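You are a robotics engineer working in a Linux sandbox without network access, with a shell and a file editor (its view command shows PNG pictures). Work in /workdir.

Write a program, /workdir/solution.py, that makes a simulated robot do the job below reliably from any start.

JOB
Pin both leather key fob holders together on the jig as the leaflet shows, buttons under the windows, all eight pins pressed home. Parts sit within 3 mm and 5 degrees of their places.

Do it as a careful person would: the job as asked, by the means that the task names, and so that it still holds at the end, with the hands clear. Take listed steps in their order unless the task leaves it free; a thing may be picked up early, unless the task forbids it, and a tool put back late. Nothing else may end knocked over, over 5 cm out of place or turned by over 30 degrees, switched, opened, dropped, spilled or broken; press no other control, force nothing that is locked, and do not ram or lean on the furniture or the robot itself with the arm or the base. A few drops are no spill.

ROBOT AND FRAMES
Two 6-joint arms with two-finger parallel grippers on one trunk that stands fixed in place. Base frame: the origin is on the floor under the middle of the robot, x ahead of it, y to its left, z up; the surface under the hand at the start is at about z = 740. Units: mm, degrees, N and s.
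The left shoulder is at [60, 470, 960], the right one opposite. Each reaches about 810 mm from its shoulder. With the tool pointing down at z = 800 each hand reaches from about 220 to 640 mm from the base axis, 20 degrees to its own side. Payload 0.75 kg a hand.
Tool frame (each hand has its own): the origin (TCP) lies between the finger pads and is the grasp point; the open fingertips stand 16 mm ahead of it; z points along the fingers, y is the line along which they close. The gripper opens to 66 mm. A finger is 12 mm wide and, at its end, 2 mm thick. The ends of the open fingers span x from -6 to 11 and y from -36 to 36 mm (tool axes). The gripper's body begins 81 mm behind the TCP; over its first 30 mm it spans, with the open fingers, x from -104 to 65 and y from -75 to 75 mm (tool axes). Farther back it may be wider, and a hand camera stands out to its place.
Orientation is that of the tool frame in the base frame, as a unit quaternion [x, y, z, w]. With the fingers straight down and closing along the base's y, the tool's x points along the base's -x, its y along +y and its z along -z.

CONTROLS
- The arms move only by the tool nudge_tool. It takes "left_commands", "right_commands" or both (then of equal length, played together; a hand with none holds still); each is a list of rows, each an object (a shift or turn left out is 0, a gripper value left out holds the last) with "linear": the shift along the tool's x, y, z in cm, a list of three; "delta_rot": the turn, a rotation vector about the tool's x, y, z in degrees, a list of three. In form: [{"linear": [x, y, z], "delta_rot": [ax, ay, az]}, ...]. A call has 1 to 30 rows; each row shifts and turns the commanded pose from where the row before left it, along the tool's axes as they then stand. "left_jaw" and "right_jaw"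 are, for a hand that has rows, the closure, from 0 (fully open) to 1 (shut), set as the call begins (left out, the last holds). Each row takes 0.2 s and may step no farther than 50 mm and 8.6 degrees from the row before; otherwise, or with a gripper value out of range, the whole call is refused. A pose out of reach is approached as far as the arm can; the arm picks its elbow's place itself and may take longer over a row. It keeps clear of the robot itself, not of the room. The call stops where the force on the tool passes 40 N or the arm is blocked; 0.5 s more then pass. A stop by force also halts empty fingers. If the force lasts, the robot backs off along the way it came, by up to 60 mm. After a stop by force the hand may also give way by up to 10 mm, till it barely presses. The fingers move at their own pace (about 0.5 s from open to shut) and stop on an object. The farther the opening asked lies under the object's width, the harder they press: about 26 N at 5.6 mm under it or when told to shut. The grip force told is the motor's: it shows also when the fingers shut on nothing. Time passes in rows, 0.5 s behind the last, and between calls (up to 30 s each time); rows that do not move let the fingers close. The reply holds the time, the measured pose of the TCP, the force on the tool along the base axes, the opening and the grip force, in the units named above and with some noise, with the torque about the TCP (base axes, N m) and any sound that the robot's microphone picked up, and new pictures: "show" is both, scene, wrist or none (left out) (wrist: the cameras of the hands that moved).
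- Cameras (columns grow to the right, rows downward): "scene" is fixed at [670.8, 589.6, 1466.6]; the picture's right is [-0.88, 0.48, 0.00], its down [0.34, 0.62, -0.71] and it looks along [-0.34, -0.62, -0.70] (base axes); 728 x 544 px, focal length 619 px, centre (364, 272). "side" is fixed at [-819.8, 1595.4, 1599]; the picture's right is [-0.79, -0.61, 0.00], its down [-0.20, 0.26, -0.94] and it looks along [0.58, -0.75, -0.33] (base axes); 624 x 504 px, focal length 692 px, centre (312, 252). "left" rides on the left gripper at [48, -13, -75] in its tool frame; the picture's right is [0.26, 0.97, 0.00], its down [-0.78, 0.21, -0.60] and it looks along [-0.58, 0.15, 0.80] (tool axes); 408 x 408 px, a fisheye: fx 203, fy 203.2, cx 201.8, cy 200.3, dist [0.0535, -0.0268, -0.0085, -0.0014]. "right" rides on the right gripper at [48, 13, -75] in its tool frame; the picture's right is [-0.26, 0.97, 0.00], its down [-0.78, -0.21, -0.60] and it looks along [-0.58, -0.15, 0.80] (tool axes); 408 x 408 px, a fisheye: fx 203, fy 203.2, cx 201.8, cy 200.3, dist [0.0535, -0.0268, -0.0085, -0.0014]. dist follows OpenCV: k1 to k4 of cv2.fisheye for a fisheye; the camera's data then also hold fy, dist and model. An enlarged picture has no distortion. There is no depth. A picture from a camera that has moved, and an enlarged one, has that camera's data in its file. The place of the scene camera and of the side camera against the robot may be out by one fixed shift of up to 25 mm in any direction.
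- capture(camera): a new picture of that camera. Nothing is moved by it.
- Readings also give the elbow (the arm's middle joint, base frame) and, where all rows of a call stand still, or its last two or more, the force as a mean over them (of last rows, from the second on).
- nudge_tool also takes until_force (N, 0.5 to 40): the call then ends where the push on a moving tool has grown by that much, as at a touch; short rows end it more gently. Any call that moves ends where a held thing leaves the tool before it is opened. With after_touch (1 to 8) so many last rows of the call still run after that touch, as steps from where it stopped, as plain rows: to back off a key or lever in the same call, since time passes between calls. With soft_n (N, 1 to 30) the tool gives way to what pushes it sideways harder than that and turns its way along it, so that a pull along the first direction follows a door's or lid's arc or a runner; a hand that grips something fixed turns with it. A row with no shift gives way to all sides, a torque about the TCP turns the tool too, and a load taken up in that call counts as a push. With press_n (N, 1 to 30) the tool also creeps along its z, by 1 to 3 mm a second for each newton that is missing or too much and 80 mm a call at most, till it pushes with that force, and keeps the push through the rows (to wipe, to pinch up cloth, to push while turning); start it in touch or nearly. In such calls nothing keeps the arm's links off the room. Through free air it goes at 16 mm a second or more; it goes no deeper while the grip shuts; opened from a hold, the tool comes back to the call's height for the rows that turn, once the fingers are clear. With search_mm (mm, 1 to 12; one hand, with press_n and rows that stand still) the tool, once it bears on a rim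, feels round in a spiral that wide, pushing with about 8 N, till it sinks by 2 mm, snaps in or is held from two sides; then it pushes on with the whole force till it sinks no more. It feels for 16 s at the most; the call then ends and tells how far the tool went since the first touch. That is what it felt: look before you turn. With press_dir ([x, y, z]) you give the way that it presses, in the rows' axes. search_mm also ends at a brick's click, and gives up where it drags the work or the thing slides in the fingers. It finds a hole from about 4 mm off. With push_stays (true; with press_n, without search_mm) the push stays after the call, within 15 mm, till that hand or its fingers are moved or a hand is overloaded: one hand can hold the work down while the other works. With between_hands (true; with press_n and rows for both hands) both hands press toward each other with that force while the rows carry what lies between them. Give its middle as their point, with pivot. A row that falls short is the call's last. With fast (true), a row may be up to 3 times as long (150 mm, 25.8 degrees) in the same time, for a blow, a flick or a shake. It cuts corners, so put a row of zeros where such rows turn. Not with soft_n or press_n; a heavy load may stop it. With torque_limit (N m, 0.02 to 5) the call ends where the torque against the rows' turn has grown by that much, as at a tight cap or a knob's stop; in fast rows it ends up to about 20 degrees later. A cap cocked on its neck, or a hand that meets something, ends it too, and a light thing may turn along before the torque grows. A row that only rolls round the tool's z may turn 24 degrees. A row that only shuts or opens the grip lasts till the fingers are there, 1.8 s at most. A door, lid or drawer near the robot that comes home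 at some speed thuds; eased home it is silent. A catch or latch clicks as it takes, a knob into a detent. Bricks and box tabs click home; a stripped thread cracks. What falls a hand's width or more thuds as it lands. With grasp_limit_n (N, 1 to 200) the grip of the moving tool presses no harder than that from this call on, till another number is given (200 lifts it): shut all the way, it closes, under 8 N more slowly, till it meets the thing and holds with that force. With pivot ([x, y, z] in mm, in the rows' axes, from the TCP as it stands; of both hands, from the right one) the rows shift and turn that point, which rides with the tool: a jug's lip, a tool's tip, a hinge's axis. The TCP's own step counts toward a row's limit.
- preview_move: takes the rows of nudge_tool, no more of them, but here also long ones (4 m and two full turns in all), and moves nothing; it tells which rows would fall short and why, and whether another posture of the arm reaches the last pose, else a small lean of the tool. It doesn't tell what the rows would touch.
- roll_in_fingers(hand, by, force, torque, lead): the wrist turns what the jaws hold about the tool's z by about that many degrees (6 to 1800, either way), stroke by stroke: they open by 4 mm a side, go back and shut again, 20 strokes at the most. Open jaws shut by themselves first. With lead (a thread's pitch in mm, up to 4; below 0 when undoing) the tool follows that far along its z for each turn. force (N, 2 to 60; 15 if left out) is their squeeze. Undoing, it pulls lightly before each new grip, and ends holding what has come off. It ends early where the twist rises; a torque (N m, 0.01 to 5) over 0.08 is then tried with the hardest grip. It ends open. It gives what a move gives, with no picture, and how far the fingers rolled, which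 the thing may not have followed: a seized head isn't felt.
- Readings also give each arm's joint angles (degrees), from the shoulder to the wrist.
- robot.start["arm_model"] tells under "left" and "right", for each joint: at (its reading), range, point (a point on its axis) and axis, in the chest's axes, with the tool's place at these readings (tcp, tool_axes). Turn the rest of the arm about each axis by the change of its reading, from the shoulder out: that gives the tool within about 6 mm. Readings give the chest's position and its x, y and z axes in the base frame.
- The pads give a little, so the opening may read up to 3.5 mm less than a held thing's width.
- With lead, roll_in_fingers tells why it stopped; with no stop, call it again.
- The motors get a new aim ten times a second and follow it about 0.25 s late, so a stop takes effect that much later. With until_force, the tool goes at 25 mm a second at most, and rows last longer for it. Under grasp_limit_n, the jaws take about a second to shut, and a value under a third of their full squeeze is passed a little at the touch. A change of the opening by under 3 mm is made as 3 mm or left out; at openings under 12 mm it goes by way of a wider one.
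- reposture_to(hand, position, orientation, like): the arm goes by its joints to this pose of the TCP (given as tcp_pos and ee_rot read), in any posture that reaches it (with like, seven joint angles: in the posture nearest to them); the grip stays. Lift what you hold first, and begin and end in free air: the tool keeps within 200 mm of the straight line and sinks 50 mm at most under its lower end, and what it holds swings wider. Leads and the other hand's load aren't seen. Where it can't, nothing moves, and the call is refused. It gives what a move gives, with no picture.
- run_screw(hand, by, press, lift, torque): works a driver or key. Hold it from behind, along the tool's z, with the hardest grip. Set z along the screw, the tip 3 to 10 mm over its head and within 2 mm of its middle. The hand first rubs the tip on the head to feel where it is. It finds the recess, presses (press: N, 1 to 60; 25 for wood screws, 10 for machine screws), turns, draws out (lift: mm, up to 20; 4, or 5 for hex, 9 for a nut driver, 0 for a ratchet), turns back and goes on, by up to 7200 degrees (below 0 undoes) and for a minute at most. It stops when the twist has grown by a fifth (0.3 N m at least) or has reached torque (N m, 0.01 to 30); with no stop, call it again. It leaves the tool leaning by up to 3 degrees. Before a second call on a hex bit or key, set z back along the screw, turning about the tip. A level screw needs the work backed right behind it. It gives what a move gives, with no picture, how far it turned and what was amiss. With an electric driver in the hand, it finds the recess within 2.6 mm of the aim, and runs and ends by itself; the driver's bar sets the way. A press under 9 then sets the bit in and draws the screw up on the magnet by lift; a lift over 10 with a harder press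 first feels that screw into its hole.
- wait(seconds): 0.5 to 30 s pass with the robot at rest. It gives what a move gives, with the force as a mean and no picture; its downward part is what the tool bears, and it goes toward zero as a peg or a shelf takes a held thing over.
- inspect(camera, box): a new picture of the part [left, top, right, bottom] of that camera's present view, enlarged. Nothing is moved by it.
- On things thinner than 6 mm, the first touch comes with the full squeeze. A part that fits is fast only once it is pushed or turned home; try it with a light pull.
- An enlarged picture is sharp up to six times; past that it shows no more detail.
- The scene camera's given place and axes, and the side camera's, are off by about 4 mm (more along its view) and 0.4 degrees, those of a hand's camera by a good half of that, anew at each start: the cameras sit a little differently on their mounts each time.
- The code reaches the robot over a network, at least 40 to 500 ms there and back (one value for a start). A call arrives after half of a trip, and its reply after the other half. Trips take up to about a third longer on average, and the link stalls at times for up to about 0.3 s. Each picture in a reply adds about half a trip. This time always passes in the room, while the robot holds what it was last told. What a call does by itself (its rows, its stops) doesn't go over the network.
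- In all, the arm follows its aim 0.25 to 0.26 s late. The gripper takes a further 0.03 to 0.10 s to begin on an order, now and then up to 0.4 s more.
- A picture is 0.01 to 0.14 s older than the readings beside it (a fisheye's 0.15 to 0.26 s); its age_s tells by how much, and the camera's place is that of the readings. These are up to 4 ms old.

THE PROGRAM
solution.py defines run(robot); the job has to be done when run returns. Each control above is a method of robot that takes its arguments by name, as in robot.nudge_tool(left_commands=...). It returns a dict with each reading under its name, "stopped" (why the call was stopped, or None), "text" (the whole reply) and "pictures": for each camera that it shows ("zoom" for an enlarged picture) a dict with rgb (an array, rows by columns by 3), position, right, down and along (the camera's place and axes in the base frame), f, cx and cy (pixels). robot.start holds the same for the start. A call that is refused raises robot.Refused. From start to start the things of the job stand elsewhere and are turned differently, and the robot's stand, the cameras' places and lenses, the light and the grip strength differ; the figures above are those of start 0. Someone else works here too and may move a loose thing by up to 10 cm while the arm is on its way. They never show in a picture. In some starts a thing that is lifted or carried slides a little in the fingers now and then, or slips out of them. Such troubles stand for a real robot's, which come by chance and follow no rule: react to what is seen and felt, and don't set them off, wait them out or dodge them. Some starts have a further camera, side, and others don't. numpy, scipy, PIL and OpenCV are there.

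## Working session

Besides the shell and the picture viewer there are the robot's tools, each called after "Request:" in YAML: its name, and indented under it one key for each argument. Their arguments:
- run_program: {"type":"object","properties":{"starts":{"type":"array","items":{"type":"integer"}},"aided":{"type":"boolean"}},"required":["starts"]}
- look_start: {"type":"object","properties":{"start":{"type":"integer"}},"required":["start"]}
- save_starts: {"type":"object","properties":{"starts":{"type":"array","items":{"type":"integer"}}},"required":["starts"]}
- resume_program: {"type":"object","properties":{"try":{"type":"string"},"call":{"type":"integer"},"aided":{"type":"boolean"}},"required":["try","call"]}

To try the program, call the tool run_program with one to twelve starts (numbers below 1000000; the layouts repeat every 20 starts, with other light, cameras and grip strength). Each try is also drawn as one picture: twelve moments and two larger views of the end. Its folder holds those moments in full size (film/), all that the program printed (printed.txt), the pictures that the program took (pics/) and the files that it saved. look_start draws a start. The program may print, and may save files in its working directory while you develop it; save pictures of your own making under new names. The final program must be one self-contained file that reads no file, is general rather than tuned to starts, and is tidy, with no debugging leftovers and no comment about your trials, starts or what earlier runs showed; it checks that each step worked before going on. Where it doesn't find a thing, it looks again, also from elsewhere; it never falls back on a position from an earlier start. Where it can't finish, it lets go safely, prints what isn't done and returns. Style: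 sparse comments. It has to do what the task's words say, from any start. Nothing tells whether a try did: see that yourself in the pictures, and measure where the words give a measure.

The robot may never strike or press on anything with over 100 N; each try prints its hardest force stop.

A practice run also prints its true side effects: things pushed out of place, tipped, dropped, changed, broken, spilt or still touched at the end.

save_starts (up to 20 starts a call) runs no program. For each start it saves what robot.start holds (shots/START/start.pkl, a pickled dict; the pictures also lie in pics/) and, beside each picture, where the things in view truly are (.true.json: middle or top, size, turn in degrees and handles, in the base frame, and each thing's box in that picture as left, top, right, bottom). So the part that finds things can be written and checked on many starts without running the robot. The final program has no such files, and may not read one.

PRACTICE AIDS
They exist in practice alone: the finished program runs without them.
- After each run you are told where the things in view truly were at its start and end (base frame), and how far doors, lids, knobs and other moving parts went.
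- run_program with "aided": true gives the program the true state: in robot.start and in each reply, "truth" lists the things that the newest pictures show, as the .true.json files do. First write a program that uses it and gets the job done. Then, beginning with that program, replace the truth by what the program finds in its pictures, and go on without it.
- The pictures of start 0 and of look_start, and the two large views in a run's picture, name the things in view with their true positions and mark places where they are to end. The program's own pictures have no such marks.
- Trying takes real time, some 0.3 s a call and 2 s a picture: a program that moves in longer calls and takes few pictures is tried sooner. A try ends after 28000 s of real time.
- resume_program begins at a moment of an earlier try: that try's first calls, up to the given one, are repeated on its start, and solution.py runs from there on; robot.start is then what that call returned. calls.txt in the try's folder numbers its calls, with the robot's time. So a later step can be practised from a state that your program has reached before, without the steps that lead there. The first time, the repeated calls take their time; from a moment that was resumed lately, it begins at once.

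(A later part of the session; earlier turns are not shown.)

Request:
run_program:
  starts: [0,1,2,3,4,7,11,12,13,15]
  aided: true

```text
start 0: the program ran to its end; ended at 59 s after 38 calls; force stops 0; side effects: none; picture: runs/012_start0/film.png
truly, at the start (base frame, mm): plain shell middle [505.0, 120.0, 763.0], turned 0.0 degrees; car remote middle [557.0, -73.0, 761.0], turned 94.0 degrees; ring welt middle [489.0, 208.0, 761.0], turned 0.0 degrees; window shell middle [505.0, 296.0, 765.0], turned 0.0 degrees; plain shell middle [505.0, -190.0, 763.0], turned 0.0 degrees; car remote middle [363.0, -210.0, 761.0], turned -68.0 degrees; ring welt middle [489.0, -278.0, 761.0], turned 0.0 degrees; window shell middle [505.0, -366.0, 765.0], turned 0.0 degrees; stitching pin middle [293.0, -10.0, 746.0], turned 180.0 degrees; stitching pin middle [301.0, 251.0, 751.0], turned -159.0 degrees; stitching pin middle [580.0, 147.0, 758.0], turned 2.0 degrees; stitching pin middle [297.0, 12.0, 746.0], turned -163.0 degrees; stitching pin middle [541.0, 2.0, 758.0], turned 38.0 degrees; stitching pin middle [369.0, -86.0, 758.0], turned -91.0 degrees; stitching pin middle [605.0, -350.0, 746.0], turned 79.0 degrees; stitching pin middle [287.0, -338.0, 746.0], turned 180.0 degrees
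truly, at the end (base frame, mm): plain shell middle [505.0, 120.0, 763.0], turned 0.0 degrees; car remote middle [557.0, -73.0, 761.0], turned 94.0 degrees; ring welt middle [489.0, 208.0, 761.0], turned 0.0 degrees; window shell middle [505.0, 296.0, 765.0], turned 0.0 degrees; plain shell middle [505.0, -190.0, 763.0], turned 0.0 degrees; car remote middle [363.0, -210.0, 761.0], turned -68.0 degrees; ring welt middle [489.0, -278.0, 761.0], turned 0.0 degrees; window shell middle [505.0, -366.0, 765.0], turned 0.0 degrees; stitching pin middle [293.0, -10.0, 746.0], turned 180.0 degrees; stitching pin middle [301.0, 251.0, 751.0], turned -159.0 degrees; stitching pin middle [580.0, 147.0, 758.0], turned 2.0 degrees; stitching pin middle [297.0, 12.0, 746.0], turned -163.0 degrees; stitching pin middle [541.0, 2.0, 758.0], turned 38.0 degrees; stitching pin middle [369.0, -86.0, 758.0], turned -91.0 degrees; stitching pin middle [605.0, -350.0, 746.0], turned 79.0 degrees; stitching pin middle [287.0, -338.0, 746.0], turned 180.0 degrees

start 1: the program ran to its end; ended at 68 s after 44 calls; force stops 0; side effects: none; picture: runs/012_start1/film.png
truly, at the start (base frame, mm): plain shell middle [505.0, 120.0, 763.0], turned 0.0 degrees; car remote middle [407.0, 118.0, 761.0], turned 128.0 degrees; ring welt middle [488.0, 208.0, 761.0], turned 0.0 degrees; window shell middle [505.0, 296.0, 765.0], turned 0.0 degrees; plain shell middle [505.0, -190.0, 763.0], turned 0.0 degrees; car remote middle [370.0, -185.0, 761.0], turned 0.0 degrees; ring welt middle [489.0, -278.0, 761.0], turned 0.0 degrees; window shell middle [505.0, -366.0, 765.0], turned 0.0 degrees; stitching pin middle [325.0, -29.0, 758.0], turned 43.0 degrees; stitching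 pin middle [295.0, -31.0, 746.0], turned 76.0 degrees; stitching pin middle [377.0, 297.0, 758.0], turned -39.0 degrees; stitching pin middle [321.0, 257.0, 758.0], turned -34.0 degrees; stitching pin middle [350.0, -106.0, 758.0], turned 59.0 degrees; stitching pin middle [347.0, -221.0, 758.0], turned 72.0 degrees; stitching pin middle [377.0, -224.0, 758.0], turned 66.0 degrees; stitching pin middle [295.0, -311.0, 750.0], turned -36.0 degrees
truly, at the end (base frame, mm): plain shell middle [505.0, 120.0, 763.0], turned 0.0 degrees; car remote middle [407.0, 118.0, 761.0], turned 128.0 degrees; ring welt middle [488.0, 208.0, 761.0], turned 0.0 degrees; window shell middle [505.0, 296.0, 765.0], turned 0.0 degrees; plain shell middle [505.0, -190.0, 763.0], turned 0.0 degrees; car remote middle [370.0, -185.0, 761.0], turned 0.0 degrees; ring welt middle [489.0, -278.0, 761.0], turned 0.0 degrees; window shell middle [505.0, -366.0, 765.0], turned 0.0 degrees; stitching pin middle [325.0, -29.0, 758.0], turned 43.0 degrees; stitching pin middle [295.0, -31.0, 746.0], turned 76.0 degrees; stitching pin middle [377.0, 297.0, 758.0], turned -39.0 degrees; stitching pin middle [321.0, 257.0, 758.0], turned -34.0 degrees; stitching pin middle [350.0, -106.0, 758.0], turned 59.0 degrees; stitching pin middle [347.0, -221.0, 758.0], turned 72.0 degrees; stitching pin middle [377.0, -224.0, 758.0], turned 66.0 degrees; stitching pin middle [295.0, -311.0, 750.0], turned -36.0 degrees

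start 2: the program ran to its end; ended at 163 s after 94 calls; force stops 0; side effects: none; picture: runs/012_start2/film.png
truly, at the start (base frame, mm): plain shell middle [555.0, 120.0, 763.0], turned 0.0 degrees; car remote middle [615.0, -90.0, 761.0], turned 153.0 degrees; ring welt middle [539.0, 208.0, 761.0], turned 0.0 degrees; window shell middle [555.0, 296.0, 765.0], turned 0.0 degrees; plain shell middle [555.0, -190.0, 763.0], turned 0.0 degrees; car remote middle [448.0, -187.0, 761.0], turned -21.0 degrees; ring welt middle [539.0, -278.0, 761.0], turned 0.0 degrees; window shell middle [555.0, -366.0, 765.0], turned 0.0 degrees; stitching pin middle [432.0, 302.0, 758.0], turned 31.0 degrees; stitching pin middle [380.0, 340.0, 758.0], turned 67.0 degrees; stitching pin middle [412.0, 149.0, 758.0], turned -41.0 degrees; stitching pin middle [628.0, 280.0, 758.0], turned 48.0 degrees; stitching pin middle [404.0, -130.0, 758.0], turned 31.0 degrees; stitching pin middle [441.0, -297.0, 758.0], turned 105.0 degrees; stitching pin middle [413.0, -25.0, 758.0], turned 98.0 degrees; stitching pin middle [376.0, -94.0, 758.0], turned -16.0 degrees
truly, at the end (base frame, mm): plain shell middle [555.0, 120.0, 763.0], turned 0.0 degrees; car remote middle [615.0, -90.0, 761.0], turned 153.0 degrees; ring welt middle [539.0, 208.0, 761.0], turned 0.0 degrees; window shell middle [555.0, 296.0, 765.0], turned 0.0 degrees; plain shell middle [555.0, -190.0, 763.0], turned 0.0 degrees; car remote middle [448.0, -187.0, 761.0], turned -21.0 degrees; ring welt middle [539.0, -278.0, 761.0], turned 0.0 degrees; window shell middle [555.0, -366.0, 765.0], turned 0.0 degrees; stitching pin middle [432.0, 302.0, 758.0], turned 31.0 degrees; stitching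 pin middle [380.0, 340.0, 758.0], turned 67.0 degrees; stitching pin middle [412.0, 149.0, 758.0], turned -41.0 degrees; stitching pin middle [628.0, 280.0, 758.0], turned 48.0 degrees; stitching pin middle [404.0, -130.0, 758.0], turned 31.0 degrees; stitching pin middle [441.0, -297.0, 758.0], turned 105.0 degrees; stitching pin middle [413.0, -25.0, 758.0], turned 98.0 degrees; stitching pin middle [376.0, -94.0, 758.0], turned -16.0 degrees

start 3: the program ran to its end; ended at 128 s after 80 calls; force stops 0; side effects: none; picture: runs/012_start3/film.png
truly, at the start (base frame, mm): plain shell middle [505.0, 120.0, 763.0], turned 0.0 degrees; car remote middle [390.0, 112.0, 761.0], turned -15.0 degrees; ring welt middle [489.0, 208.0, 761.0], turned 0.0 degrees; window shell middle [505.0, 296.0, 765.0], turned 0.0 degrees; plain shell middle [505.0, -190.0, 763.0], turned 0.0 degrees; car remote middle [345.0, -66.0, 761.0], turned -119.0 degrees; ring welt middle [489.0, -278.0, 761.0], turned 0.0 degrees; window shell middle [505.0, -366.0, 765.0], turned 0.0 degrees; stitching pin middle [343.0, 354.0, 751.0], turned 85.0 degrees; stitching pin middle [411.0, 328.0, 758.0], turned 5.0 degrees; stitching pin middle [283.0, 203.0, 746.0], turned -121.0 degrees; stitching pin middle [403.0, 279.0, 758.0], turned -73.0 degrees; stitching pin middle [599.0, -203.0, 746.0], turned -76.0 degrees; stitching pin middle [617.0, -331.0, 746.0], turned -178.0 degrees; stitching pin middle [387.0, -206.0, 758.0], turned 77.0 degrees; stitching pin middle [422.0, -405.0, 758.0], turned -29.0 degrees
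truly, at the end (base frame, mm): plain shell middle [505.0, 120.0, 763.0], turned 0.0 degrees; car remote middle [390.0, 112.0, 761.0], turned -15.0 degrees; ring welt middle [489.0, 208.0, 761.0], turned 0.0 degrees; window shell middle [505.0, 296.0, 765.0], turned 0.0 degrees; plain shell middle [505.0, -190.0, 763.0], turned 0.0 degrees; car remote middle [345.0, -66.0, 761.0], turned -119.0 degrees; ring welt middle [489.0, -278.0, 761.0], turned 0.0 degrees; window shell middle [505.0, -366.0, 765.0], turned 0.0 degrees; stitching pin middle [343.0, 354.0, 751.0], turned 85.0 degrees; stitching pin middle [411.0, 328.0, 758.0], turned 5.0 degrees; stitching pin middle [283.0, 203.0, 746.0], turned -121.0 degrees; stitching pin middle [403.0, 279.0, 758.0], turned -73.0 degrees; stitching pin middle [599.0, -203.0, 746.0], turned -76.0 degrees; stitching pin middle [617.0, -331.0, 746.0], turned -178.0 degrees; stitching pin middle [387.0, -206.0, 758.0], turned 77.0 degrees; stitching pin middle [422.0, -405.0, 758.0], turned -29.0 degrees

start 4: the program ran to its end; ended at 75 s after 52 calls; force stops 0; side effects: none; picture: runs/012_start4/film.png
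truly, at the start (base frame, mm): plain shell middle [505.0, 120.0, 763.0], turned 0.0 degrees; car remote middle [421.0, 118.0, 761.0], turned -105.0 degrees; ring welt middle [489.0, 208.0, 761.0], turned 0.0 degrees; window shell middle [505.0, 296.0, 765.0], turned 0.0 degrees; plain shell middle [505.0, -190.0, 763.0], turned 0.0 degrees; car remote middle [396.0, -197.0, 761.0], turned 78.0 degrees; ring welt middle [489.0, -278.0, 761.0], turned 0.0 degrees; window shell middle [505.0, -366.0, 765.0], turned 0.0 degrees; stitching pin middle [334.0, -116.0, 758.0], turned -129.0 degrees; stitching pin middle [399.0, 266.0, 758.0], turned 81.0 degrees; stitching pin middle [301.0, 59.0, 751.0], turned 131.0 degrees; stitching pin middle [603.0, 246.0, 760.0], turned 17.0 degrees; stitching pin middle [570.0, -318.0, 758.0], turned 86.0 degrees; stitching pin middle [370.0, -297.0, 758.0], turned -84.0 degrees; stitching pin middle [394.0, -254.0, 758.0], turned 108.0 degrees; stitching pin middle [320.0, -163.0, 758.0], turned -172.0 degrees
truly, at the end (base frame, mm): plain shell middle [505.0, 120.0, 763.0], turned 0.0 degrees; car remote middle [421.0, 118.0, 761.0], turned -105.0 degrees; ring welt middle [489.0, 208.0, 761.0], turned 0.0 degrees; window shell middle [505.0, 296.0, 765.0], turned 0.0 degrees; plain shell middle [505.0, -190.0, 763.0], turned 0.0 degrees; car remote middle [396.0, -197.0, 761.0], turned 78.0 degrees; ring welt middle [489.0, -278.0, 761.0], turned 0.0 degrees; window shell middle [505.0, -366.0, 765.0], turned 0.0 degrees; stitching pin middle [334.0, -116.0, 758.0], turned -129.0 degrees; stitching pin middle [399.0, 266.0, 758.0], turned 81.0 degrees; stitching pin middle [301.0, 59.0, 751.0], turned 131.0 degrees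; stitching pin middle [603.0, 246.0, 760.0], turned 17.0 degrees; stitching pin middle [570.0, -318.0, 758.0], turned 86.0 degrees; stitching pin middle [370.0, -297.0, 758.0], turned -84.0 degrees; stitching pin middle [394.0, -254.0, 758.0], turned 108.0 degrees; stitching pin middle [320.0, -163.0, 758.0], turned -172.0 degrees

start 7: the program ran to its end; ended at 115 s after 84 calls; force stops 0; side effects: none; picture: runs/012_start7/film.png
truly, at the start (base frame, mm): plain shell middle [555.0, 70.0, 763.0], turned 0.0 degrees; car remote middle [464.0, 81.0, 761.0], turned -31.0 degrees; ring welt middle [539.0, 158.0, 761.0], turned 0.0 degrees; window shell middle [555.0, 246.0, 765.0], turned 0.0 degrees; plain shell middle [555.0, -240.0, 763.0], turned 0.0 degrees; car remote middle [420.0, -235.0, 761.0], turned 0.0 degrees; ring welt middle [539.0, -328.0, 761.0], turned 0.0 degrees; window shell middle [555.0, -416.0, 765.0], turned 0.0 degrees; stitching pin middle [346.0, 158.0, 758.0], turned -158.0 degrees; stitching pin middle [487.0, 277.0, 758.0], turned 70.0 degrees; stitching pin middle [327.0, 11.0, 746.0], turned -8.0 degrees; stitching pin middle [316.0, 98.0, 746.0], turned 9.0 degrees; stitching pin middle [429.0, -336.0, 758.0], turned 49.0 degrees; stitching pin middle [585.0, -148.0, 758.0], turned 144.0 degrees; stitching pin middle [445.0, -385.0, 758.0], turned 105.0 degrees; stitching pin middle [351.0, -281.0, 758.0], turned 165.0 degrees
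truly, at the end (base frame, mm): plain shell middle [555.0, 70.0, 763.0], turned 0.0 degrees; car remote middle [464.0, 81.0, 761.0], turned -31.0 degrees; ring welt middle [539.0, 158.0, 761.0], turned 0.0 degrees; window shell middle [555.0, 246.0, 765.0], turned 0.0 degrees; plain shell middle [555.0, -240.0, 763.0], turned 0.0 degrees; car remote middle [420.0, -235.0, 761.0], turned 0.0 degrees; ring welt middle [539.0, -328.0, 761.0], turned 0.0 degrees; window shell middle [555.0, -416.0, 765.0], turned 0.0 degrees; stitching pin middle [346.0, 158.0, 758.0], turned -158.0 degrees; stitching pin middle [487.0, 277.0, 758.0], turned 70.0 degrees; stitching pin middle [327.0, 11.0, 746.0], turned -8.0 degrees; stitching pin middle [316.0, 98.0, 746.0], turned 9.0 degrees; stitching pin middle [429.0, -336.0, 758.0], turned 49.0 degrees; stitching pin middle [585.0, -148.0, 758.0], turned 144.0 degrees; stitching pin middle [445.0, -385.0, 758.0], turned 105.0 degrees; stitching pin middle [351.0, -281.0, 758.0], turned 165.0 degrees

start 11: the program ran to its end; ended at 138 s after 102 calls; force stops 0; side effects: none; picture: runs/012_start11/film.png
truly, at the start (base frame, mm): plain shell middle [505.0, 120.0, 763.0], turned 0.0 degrees; car remote middle [595.0, -29.0, 757.0], turned -75.0 degrees; ring welt middle [489.0, 208.0, 761.0], turned 0.0 degrees; window shell middle [505.0, 296.0, 765.0], turned 0.0 degrees; plain shell middle [505.0, -190.0, 763.0], turned 0.0 degrees; car remote middle [569.0, 44.0, 761.0], turned 21.0 degrees; ring welt middle [489.0, -278.0, 761.0], turned 0.0 degrees; window shell middle [505.0, -366.0, 765.0], turned 0.0 degrees; stitching pin middle [326.0, 348.0, 752.0], turned 74.0 degrees; stitching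 pin middle [588.0, 301.0, 752.0], turned -28.0 degrees; stitching pin middle [447.0, 348.0, 752.0], turned 98.0 degrees; stitching pin middle [390.0, 331.0, 758.0], turned 26.0 degrees; stitching pin middle [426.0, -212.0, 758.0], turned 12.0 degrees; stitching pin middle [619.0, -306.0, 746.0], turned -152.0 degrees; stitching pin middle [384.0, -299.0, 758.0], turned -13.0 degrees; stitching pin middle [323.0, -157.0, 758.0], turned 2.0 degrees
truly, at the end (base frame, mm): plain shell middle [505.0, 120.0, 763.0], turned 0.0 degrees; car remote middle [595.0, -29.0, 757.0], turned -75.0 degrees; ring welt middle [489.0, 208.0, 761.0], turned 0.0 degrees; window shell middle [505.0, 296.0, 765.0], turned 0.0 degrees; plain shell middle [505.0, -190.0, 763.0], turned 0.0 degrees; car remote middle [569.0, 44.0, 761.0], turned 21.0 degrees; ring welt middle [489.0, -278.0, 761.0], turned 0.0 degrees; window shell middle [505.0, -366.0, 765.0], turned 0.0 degrees; stitching pin middle [326.0, 348.0, 752.0], turned 74.0 degrees; stitching pin middle [588.0, 301.0, 752.0], turned -28.0 degrees; stitching pin middle [447.0, 348.0, 752.0], turned 98.0 degrees; stitching pin middle [390.0, 331.0, 758.0], turned 26.0 degrees; stitching pin middle [426.0, -212.0, 758.0], turned 12.0 degrees; stitching pin middle [619.0, -306.0, 746.0], turned -152.0 degrees; stitching pin middle [384.0, -299.0, 758.0], turned -13.0 degrees; stitching pin middle [323.0, -157.0, 758.0], turned 2.0 degrees

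start 12: the program ran to its end; ended at 62 s after 47 calls; force stops 0; side effects: none; picture: runs/012_start12/film.png
truly, at the start (base frame, mm): plain shell middle [505.0, 70.0, 763.0], turned 0.0 degrees; car remote middle [348.0, 11.0, 761.0], turned -13.0 degrees; ring welt middle [489.0, 158.0, 761.0], turned 0.0 degrees; window shell middle [505.0, 246.0, 765.0], turned 0.0 degrees; plain shell middle [505.0, -240.0, 763.0], turned 0.0 degrees; car remote middle [347.0, -242.0, 761.0], turned 56.0 degrees; ring welt middle [489.0, -328.0, 761.0], turned 0.0 degrees; window shell middle [505.0, -416.0, 765.0], turned 0.0 degrees; stitching pin middle [409.0, 212.0, 758.0], turned 174.0 degrees; stitching pin middle [434.0, 244.0, 758.0], turned 75.0 degrees; stitching pin middle [396.0, 253.0, 758.0], turned 84.0 degrees; stitching pin middle [291.0, 111.0, 746.0], turned 146.0 degrees; stitching pin middle [588.0, -322.0, 752.0], turned 0.0 degrees; stitching pin middle [557.0, -143.0, 758.0], turned -57.0 degrees; stitching pin middle [419.0, -405.0, 758.0], turned -150.0 degrees; stitching pin middle [298.0, -385.0, 746.0], turned -178.0 degrees
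truly, at the end (base frame, mm): plain shell middle [505.0, 70.0, 763.0], turned 0.0 degrees; car remote middle [348.0, 11.0, 761.0], turned -13.0 degrees; ring welt middle [489.0, 158.0, 761.0], turned 0.0 degrees; window shell middle [505.0, 246.0, 765.0], turned 0.0 degrees; plain shell middle [505.0, -240.0, 763.0], turned 0.0 degrees; car remote middle [347.0, -242.0, 761.0], turned 56.0 degrees; ring welt middle [489.0, -328.0, 761.0], turned 0.0 degrees; window shell middle [505.0, -416.0, 765.0], turned 0.0 degrees; stitching pin middle [409.0, 212.0, 758.0], turned 174.0 degrees; stitching pin middle [434.0, 244.0, 758.0], turned 75.0 degrees; stitching pin middle [396.0, 253.0, 758.0], turned 84.0 degrees; stitching pin middle [291.0, 111.0, 746.0], turned 146.0 degrees; stitching pin middle [588.0, -322.0, 752.0], turned 0.0 degrees; stitching pin middle [557.0, -143.0, 758.0], turned -57.0 degrees; stitching pin middle [419.0, -405.0, 758.0], turned -150.0 degrees; stitching pin middle [298.0, -385.0, 746.0], turned -178.0 degrees

start 13: the program ran to its end; ended at 62 s after 41 calls; force stops 0; side effects: none; picture: runs/012_start13/film.png
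truly, at the start (base frame, mm): plain shell middle [605.0, 120.0, 763.0], turned 0.0 degrees; car remote middle [464.0, 141.0, 761.0], turned -32.0 degrees; ring welt middle [589.0, 208.0, 761.0], turned 0.0 degrees; window shell middle [605.0, 296.0, 765.0], turned 0.0 degrees; plain shell middle [605.0, -190.0, 763.0], turned 0.0 degrees; car remote middle [450.0, -98.0, 761.0], turned 61.0 degrees; ring welt middle [589.0, -278.0, 761.0], turned 0.0 degrees; window shell middle [605.0, -366.0, 765.0], turned 0.0 degrees; stitching pin middle [732.0, 246.0, 746.0], turned 95.0 degrees; stitching pin middle [399.0, 55.0, 751.0], turned 59.0 degrees; stitching pin middle [417.0, 250.0, 758.0], turned -64.0 degrees; stitching pin middle [542.0, 288.0, 758.0], turned -7.0 degrees; stitching pin middle [645.0, -97.0, 758.0], turned -83.0 degrees; stitching pin middle [485.0, -279.0, 758.0], turned -18.0 degrees; stitching pin middle [450.0, -191.0, 758.0], turned 70.0 degrees; stitching pin middle [400.0, -112.0, 758.0], turned -74.0 degrees
truly, at the end (base frame, mm): plain shell middle [605.0, 120.0, 763.0], turned 0.0 degrees; car remote middle [464.0, 141.0, 761.0], turned -32.0 degrees; ring welt middle [589.0, 208.0, 761.0], turned 0.0 degrees; window shell middle [605.0, 296.0, 765.0], turned 0.0 degrees; plain shell middle [605.0, -190.0, 763.0], turned 0.0 degrees; car remote middle [450.0, -98.0, 761.0], turned 61.0 degrees; ring welt middle [589.0, -278.0, 761.0], turned 0.0 degrees; window shell middle [605.0, -366.0, 765.0], turned 0.0 degrees; stitching pin middle [732.0, 246.0, 746.0], turned 95.0 degrees; stitching pin middle [399.0, 55.0, 751.0], turned 59.0 degrees; stitching pin middle [417.0, 250.0, 758.0], turned -64.0 degrees; stitching pin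 middle [542.0, 288.0, 758.0], turned -7.0 degrees; stitching pin middle [645.0, -97.0, 758.0], turned -83.0 degrees; stitching pin middle [485.0, -279.0, 758.0], turned -18.0 degrees; stitching pin middle [450.0, -191.0, 758.0], turned 70.0 degrees; stitching pin middle [400.0, -112.0, 758.0], turned -74.0 degrees

start 15: the program ran to its end; ended at 67 s after 41 calls; force stops 0; side effects: none; picture: runs/012_start15/film.png
truly, at the start (base frame, mm): plain shell middle [505.0, 70.0, 763.0], turned 0.0 degrees; car remote middle [390.0, 90.0, 761.0], turned 178.0 degrees; ring welt middle [489.0, 158.0, 761.0], turned 0.0 degrees; window shell middle [505.0, 246.0, 765.0], turned 0.0 degrees; plain shell middle [505.0, -240.0, 763.0], turned 0.0 degrees; car remote middle [561.0, -112.0, 761.0], turned -149.0 degrees; ring welt middle [489.0, -328.0, 761.0], turned 0.0 degrees; window shell middle [505.0, -416.0, 765.0], turned 0.0 degrees; stitching pin middle [290.0, -130.0, 746.0], turned 99.0 degrees; stitching pin middle [383.0, 259.0, 758.0], turned -29.0 degrees; stitching pin middle [305.0, 49.0, 758.0], turned 70.0 degrees; stitching pin middle [398.0, 162.0, 758.0], turned -74.0 degrees; stitching pin middle [600.0, -169.0, 760.0], turned 14.0 degrees; stitching pin middle [601.0, -256.0, 746.0], turned -16.0 degrees; stitching pin middle [341.0, -239.0, 758.0], turned -167.0 degrees; stitching pin middle [339.0, -167.0, 758.0], turned -6.0 degrees
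truly, at the end (base frame, mm): plain shell middle [505.0, 70.0, 763.0], turned 0.0 degrees; car remote middle [390.0, 90.0, 761.0], turned 178.0 degrees; ring welt middle [489.0, 158.0, 761.0], turned 0.0 degrees; window shell middle [505.0, 246.0, 765.0], turned 0.0 degrees; plain shell middle [505.0, -240.0, 763.0], turned 0.0 degrees; car remote middle [561.0, -112.0, 761.0], turned -149.0 degrees; ring welt middle [489.0, -328.0, 761.0], turned 0.0 degrees; window shell middle [505.0, -416.0, 765.0], turned 0.0 degrees; stitching pin middle [290.0, -130.0, 746.0], turned 99.0 degrees; stitching pin middle [383.0, 259.0, 758.0], turned -29.0 degrees; stitching pin middle [305.0, 49.0, 758.0], turned 70.0 degrees; stitching pin middle [398.0, 162.0, 758.0], turned -74.0 degrees; stitching pin middle [600.0, -169.0, 760.0], turned 14.0 degrees; stitching pin middle [601.0, -256.0, 746.0], turned -16.0 degrees; stitching pin middle [341.0, -239.0, 758.0], turned -167.0 degrees; stitching pin middle [339.0, -167.0, 758.0], turned -6.0 degrees
```

```bash
cd /workdir && for d in runs/012_*; do echo $d $(grep -c 'confirm False' $d/dbg.txt) $(grep FOUND $d/dbg.txt | cut -c1-200); grep -E 'Error|FAILED|Trouble|!!' $d/dbg.txt; done; grep -h 'confirm' runs/012_start2/dbg.txt | cut -c1-120 | head -40
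```

```text
runs/012_start0 1 [38 59] FOUND 8 ['black remote', 'blue remote'] cpu 7.17 board [482.29 -42.65 0. ] leaflet paper leaflet at [200.3 -91.34 742. ] rot [ 0. -0. 9.89]
runs/012_start1 7 [44 68] FOUND 8 ['black remote', 'blue remote'] cpu 7.53 board [474.16 -40.84 0. ] leaflet paper leaflet at [169.39 -10.17 742. ] rot [-0. 0. 10.15]
runs/012_start11 39 [102 138] FOUND 8 ['blue remote'] cpu 19.09 board [455.26 -20.77 0. ] leaflet paper leaflet at [181.38 -30.54 742. ] rot [ 0. -0. -3.69]
runs/012_start12 10 [47 62] FOUND 8 ['black remote', 'blue remote'] cpu 8.82 board [462.52 -76.22 0. ] leaflet paper leaflet at [156. 19.81 742. ] rot [-0. -0. 3.21]
runs/012_start13 4 [41 62] FOUND 8 ['black remote', 'blue remote'] cpu 6.81 board [567.66 -20.24 0. ] leaflet paper leaflet at [ 171.45 -102.05 742. ] rot [-0. 0. 6.88]
runs/012_start15 4 [41 66] FOUND 8 ['black remote', 'blue remote'] cpu 6.18 board [458.38 -75.7 0. ] leaflet paper leaflet at [200.96 -19.02 742. ] rot [-0. -0. 9.48]
runs/012_start2 30 [94 161] FOUND 8 ['black remote', 'blue remote'] cpu 23.43 board [523.64 -45.85 0. ] leaflet paper leaflet at [157.85 -68.11 742. ] rot [ 0. -0. 2.8]
runs/012_start3 16 [80 127] FOUND 8 ['black remote', 'blue remote'] cpu 14.3 board [469.47 -42.2 0. ] leaflet paper leaflet at [ 192.14 -118.34 742. ] rot [0. 0. 6.61]
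runs/012_start4 9 [52 75] FOUND 8 ['black remote', 'blue remote'] cpu 17.2 board [477.76 -25.49 0. ] leaflet paper leaflet at [190.45 -81.07 742. ] rot [ 0. -0. -6.33]
runs/012_start7 30 [84 114] FOUND 8 ['black remote', 'blue remote'] cpu 14.02 board [519.73 -69.26 0. ] leaflet paper leaflet at [170.24 -4.98 742. ] rot [0. 0. 2.77]
[9 24]  confirm False black remote [109.  -59.5 760.9] 0.00/0 o004_conf.jpg
[10 24]  confirm False black remote [-260.    71.   760.9] 0.00/0 o005_conf.jpg
[11 24]  confirm True brass pin at [-117.94  194.53  758.08] head -49 pitch -0.1 0.63/52 o006_conf.jpg
[12 24]  confirm True brass pin at [101.11 302.84 758.05] head 58 pitch -0.2 0.94/81 o007_conf.jpg
[13 24]  confirm False brass pin [-120.5  203.   752. ] 0.00/0 o008_conf.jpg
[16 34]  confirm True black remote at [ 95.5  -55.93 760.57] rot [  0.86  -0.15 152.41] 0.86/196 o010_conf.jpg
[17 34]  confirm True brass pin at [-102.82   -3.9   758.09] head 107 pitch -0.0 0.78/70 o011_conf.jpg
[18 34]  confirm True brass pin at [-158.21  -55.32  758.09] head -14 pitch -0.0 0.61/44 o012_conf.jpg
[19 34]  confirm False brass pin [-95.   -8.5 752. ] 0.00/0 o013_conf.jpg
[20 34]  confirm False brass pin [ 52. 323. 752.] 0.00/0 o014_conf.jpg
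[23 42]  confirm True blue remote at [ -71.71 -153.5   760.63] rot [  0.26   0.02 -20.88] 1.00/162 o016_conf.jpg
[24 42]  confirm True brass pin at [-127.33 -104.11  758.08] head 39 pitch 0.1 0.70/53 o017_conf.jpg
[25 42]  confirm False brass pin [-90.5 -10.  752. ] 0.00/0 o018_conf.jpg
[26 42]  confirm True brass pin at [ -73.18 -274.58  758.14] head 111 pitch -0.0 0.82/28 o019_conf.jpg
[27 42]  confirm False brass pin [ 46. 326. 752.] 0.00/0 o020_conf.jpg
[30 50]  confirm True brass pin at [-98.92 328.   758.08] head 41 pitch 0.1 0.98/80 o022_conf.jpg
[38 70]  confirm False brass pin [-140.  -101.5  752. ] 0.00/0 o026_conf.jpg
[41 76]  confirm False brass pin [-171.5  -61.   752. ] 0.00/0 o028_conf.jpg
[42 76]  confirm False brass pin [-138.5 -113.5  752. ] 0.00/0 o029_conf.jpg
[45 82]  confirm False brass pin [ -60.5 -284.5  752. ] 0.00/0 o031_conf.jpg
[46 82]  confirm False brass pin [ 28. 185. 752.] 0.00/0 o032_conf.jpg
[47 82]  confirm False brass pin [ 38.5 185.  752. ] 0.00/0 o033_conf.jpg
[48 82]  confirm False brass pin [ 61.  189.5 752. ] 0.00/0 o034_conf.jpg
[49 82]  confirm False brass pin [ 49. 185. 752.] 0.00/0 o035_conf.jpg
[54 93]  confirm False brass pin [-128. -112.  752.] 0.00/0 o038_conf.jpg
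[55 93]  confirm False brass pin [-137. -106.  752.] 0.00/0 o039_conf.jpg
[58 98]  confirm False brass pin [-128.  200.  752.] 0.00/0 o041_conf.jpg
[61 103]  confirm False brass pin [-141.5 -115.   752. ] 0.00/0 o043_conf.jpg
[62 103]  confirm False brass pin [-102.5  -13.   752. ] 0.00/0 o044_conf.jpg
[63 103]  confirm False brass pin [-96.5  -2.5 752. ] 0.00/0 o045_conf.jpg
[75 136]  confirm False brass pin [-93.5 -17.5 752. ] 0.00/0 o050_conf.jpg
[76 136]  confirm False brass pin [-113.   204.5  752. ] 0.00/0 o051_conf.jpg
[77 136]  confirm False brass pin [-126.5  188.   752. ] 0.00/0 o052_conf.jpg
[80 142]  confirm False brass pin [-162.5  -67.   752. ] 0.00/0 o054_conf.jpg
[81 142]  confirm False brass pin [-113.   -7.  752.] 0.00/0 o055_conf.jpg
[82 142]  confirm False brass pin [-92.  -1. 752.] 0.00/0 o056_conf.jpg
[85 148]  confirm False brass pin [-165.5  -49.   752. ] 0.00/0 o058_conf.jpg
[86 148]  confirm False brass pin [-96.5  -8.5 752. ] 0.00/0 o059_conf.jpg
[91 156]  confirm False brass pin [ 95.5 311.  752. ] 0.00/0 o062_conf.jpg
[94 161]  confirm True brass pin at [-143.24  360.08  758.07] head 79 pitch -0.1 0.72/91 o064_conf.jpg
```

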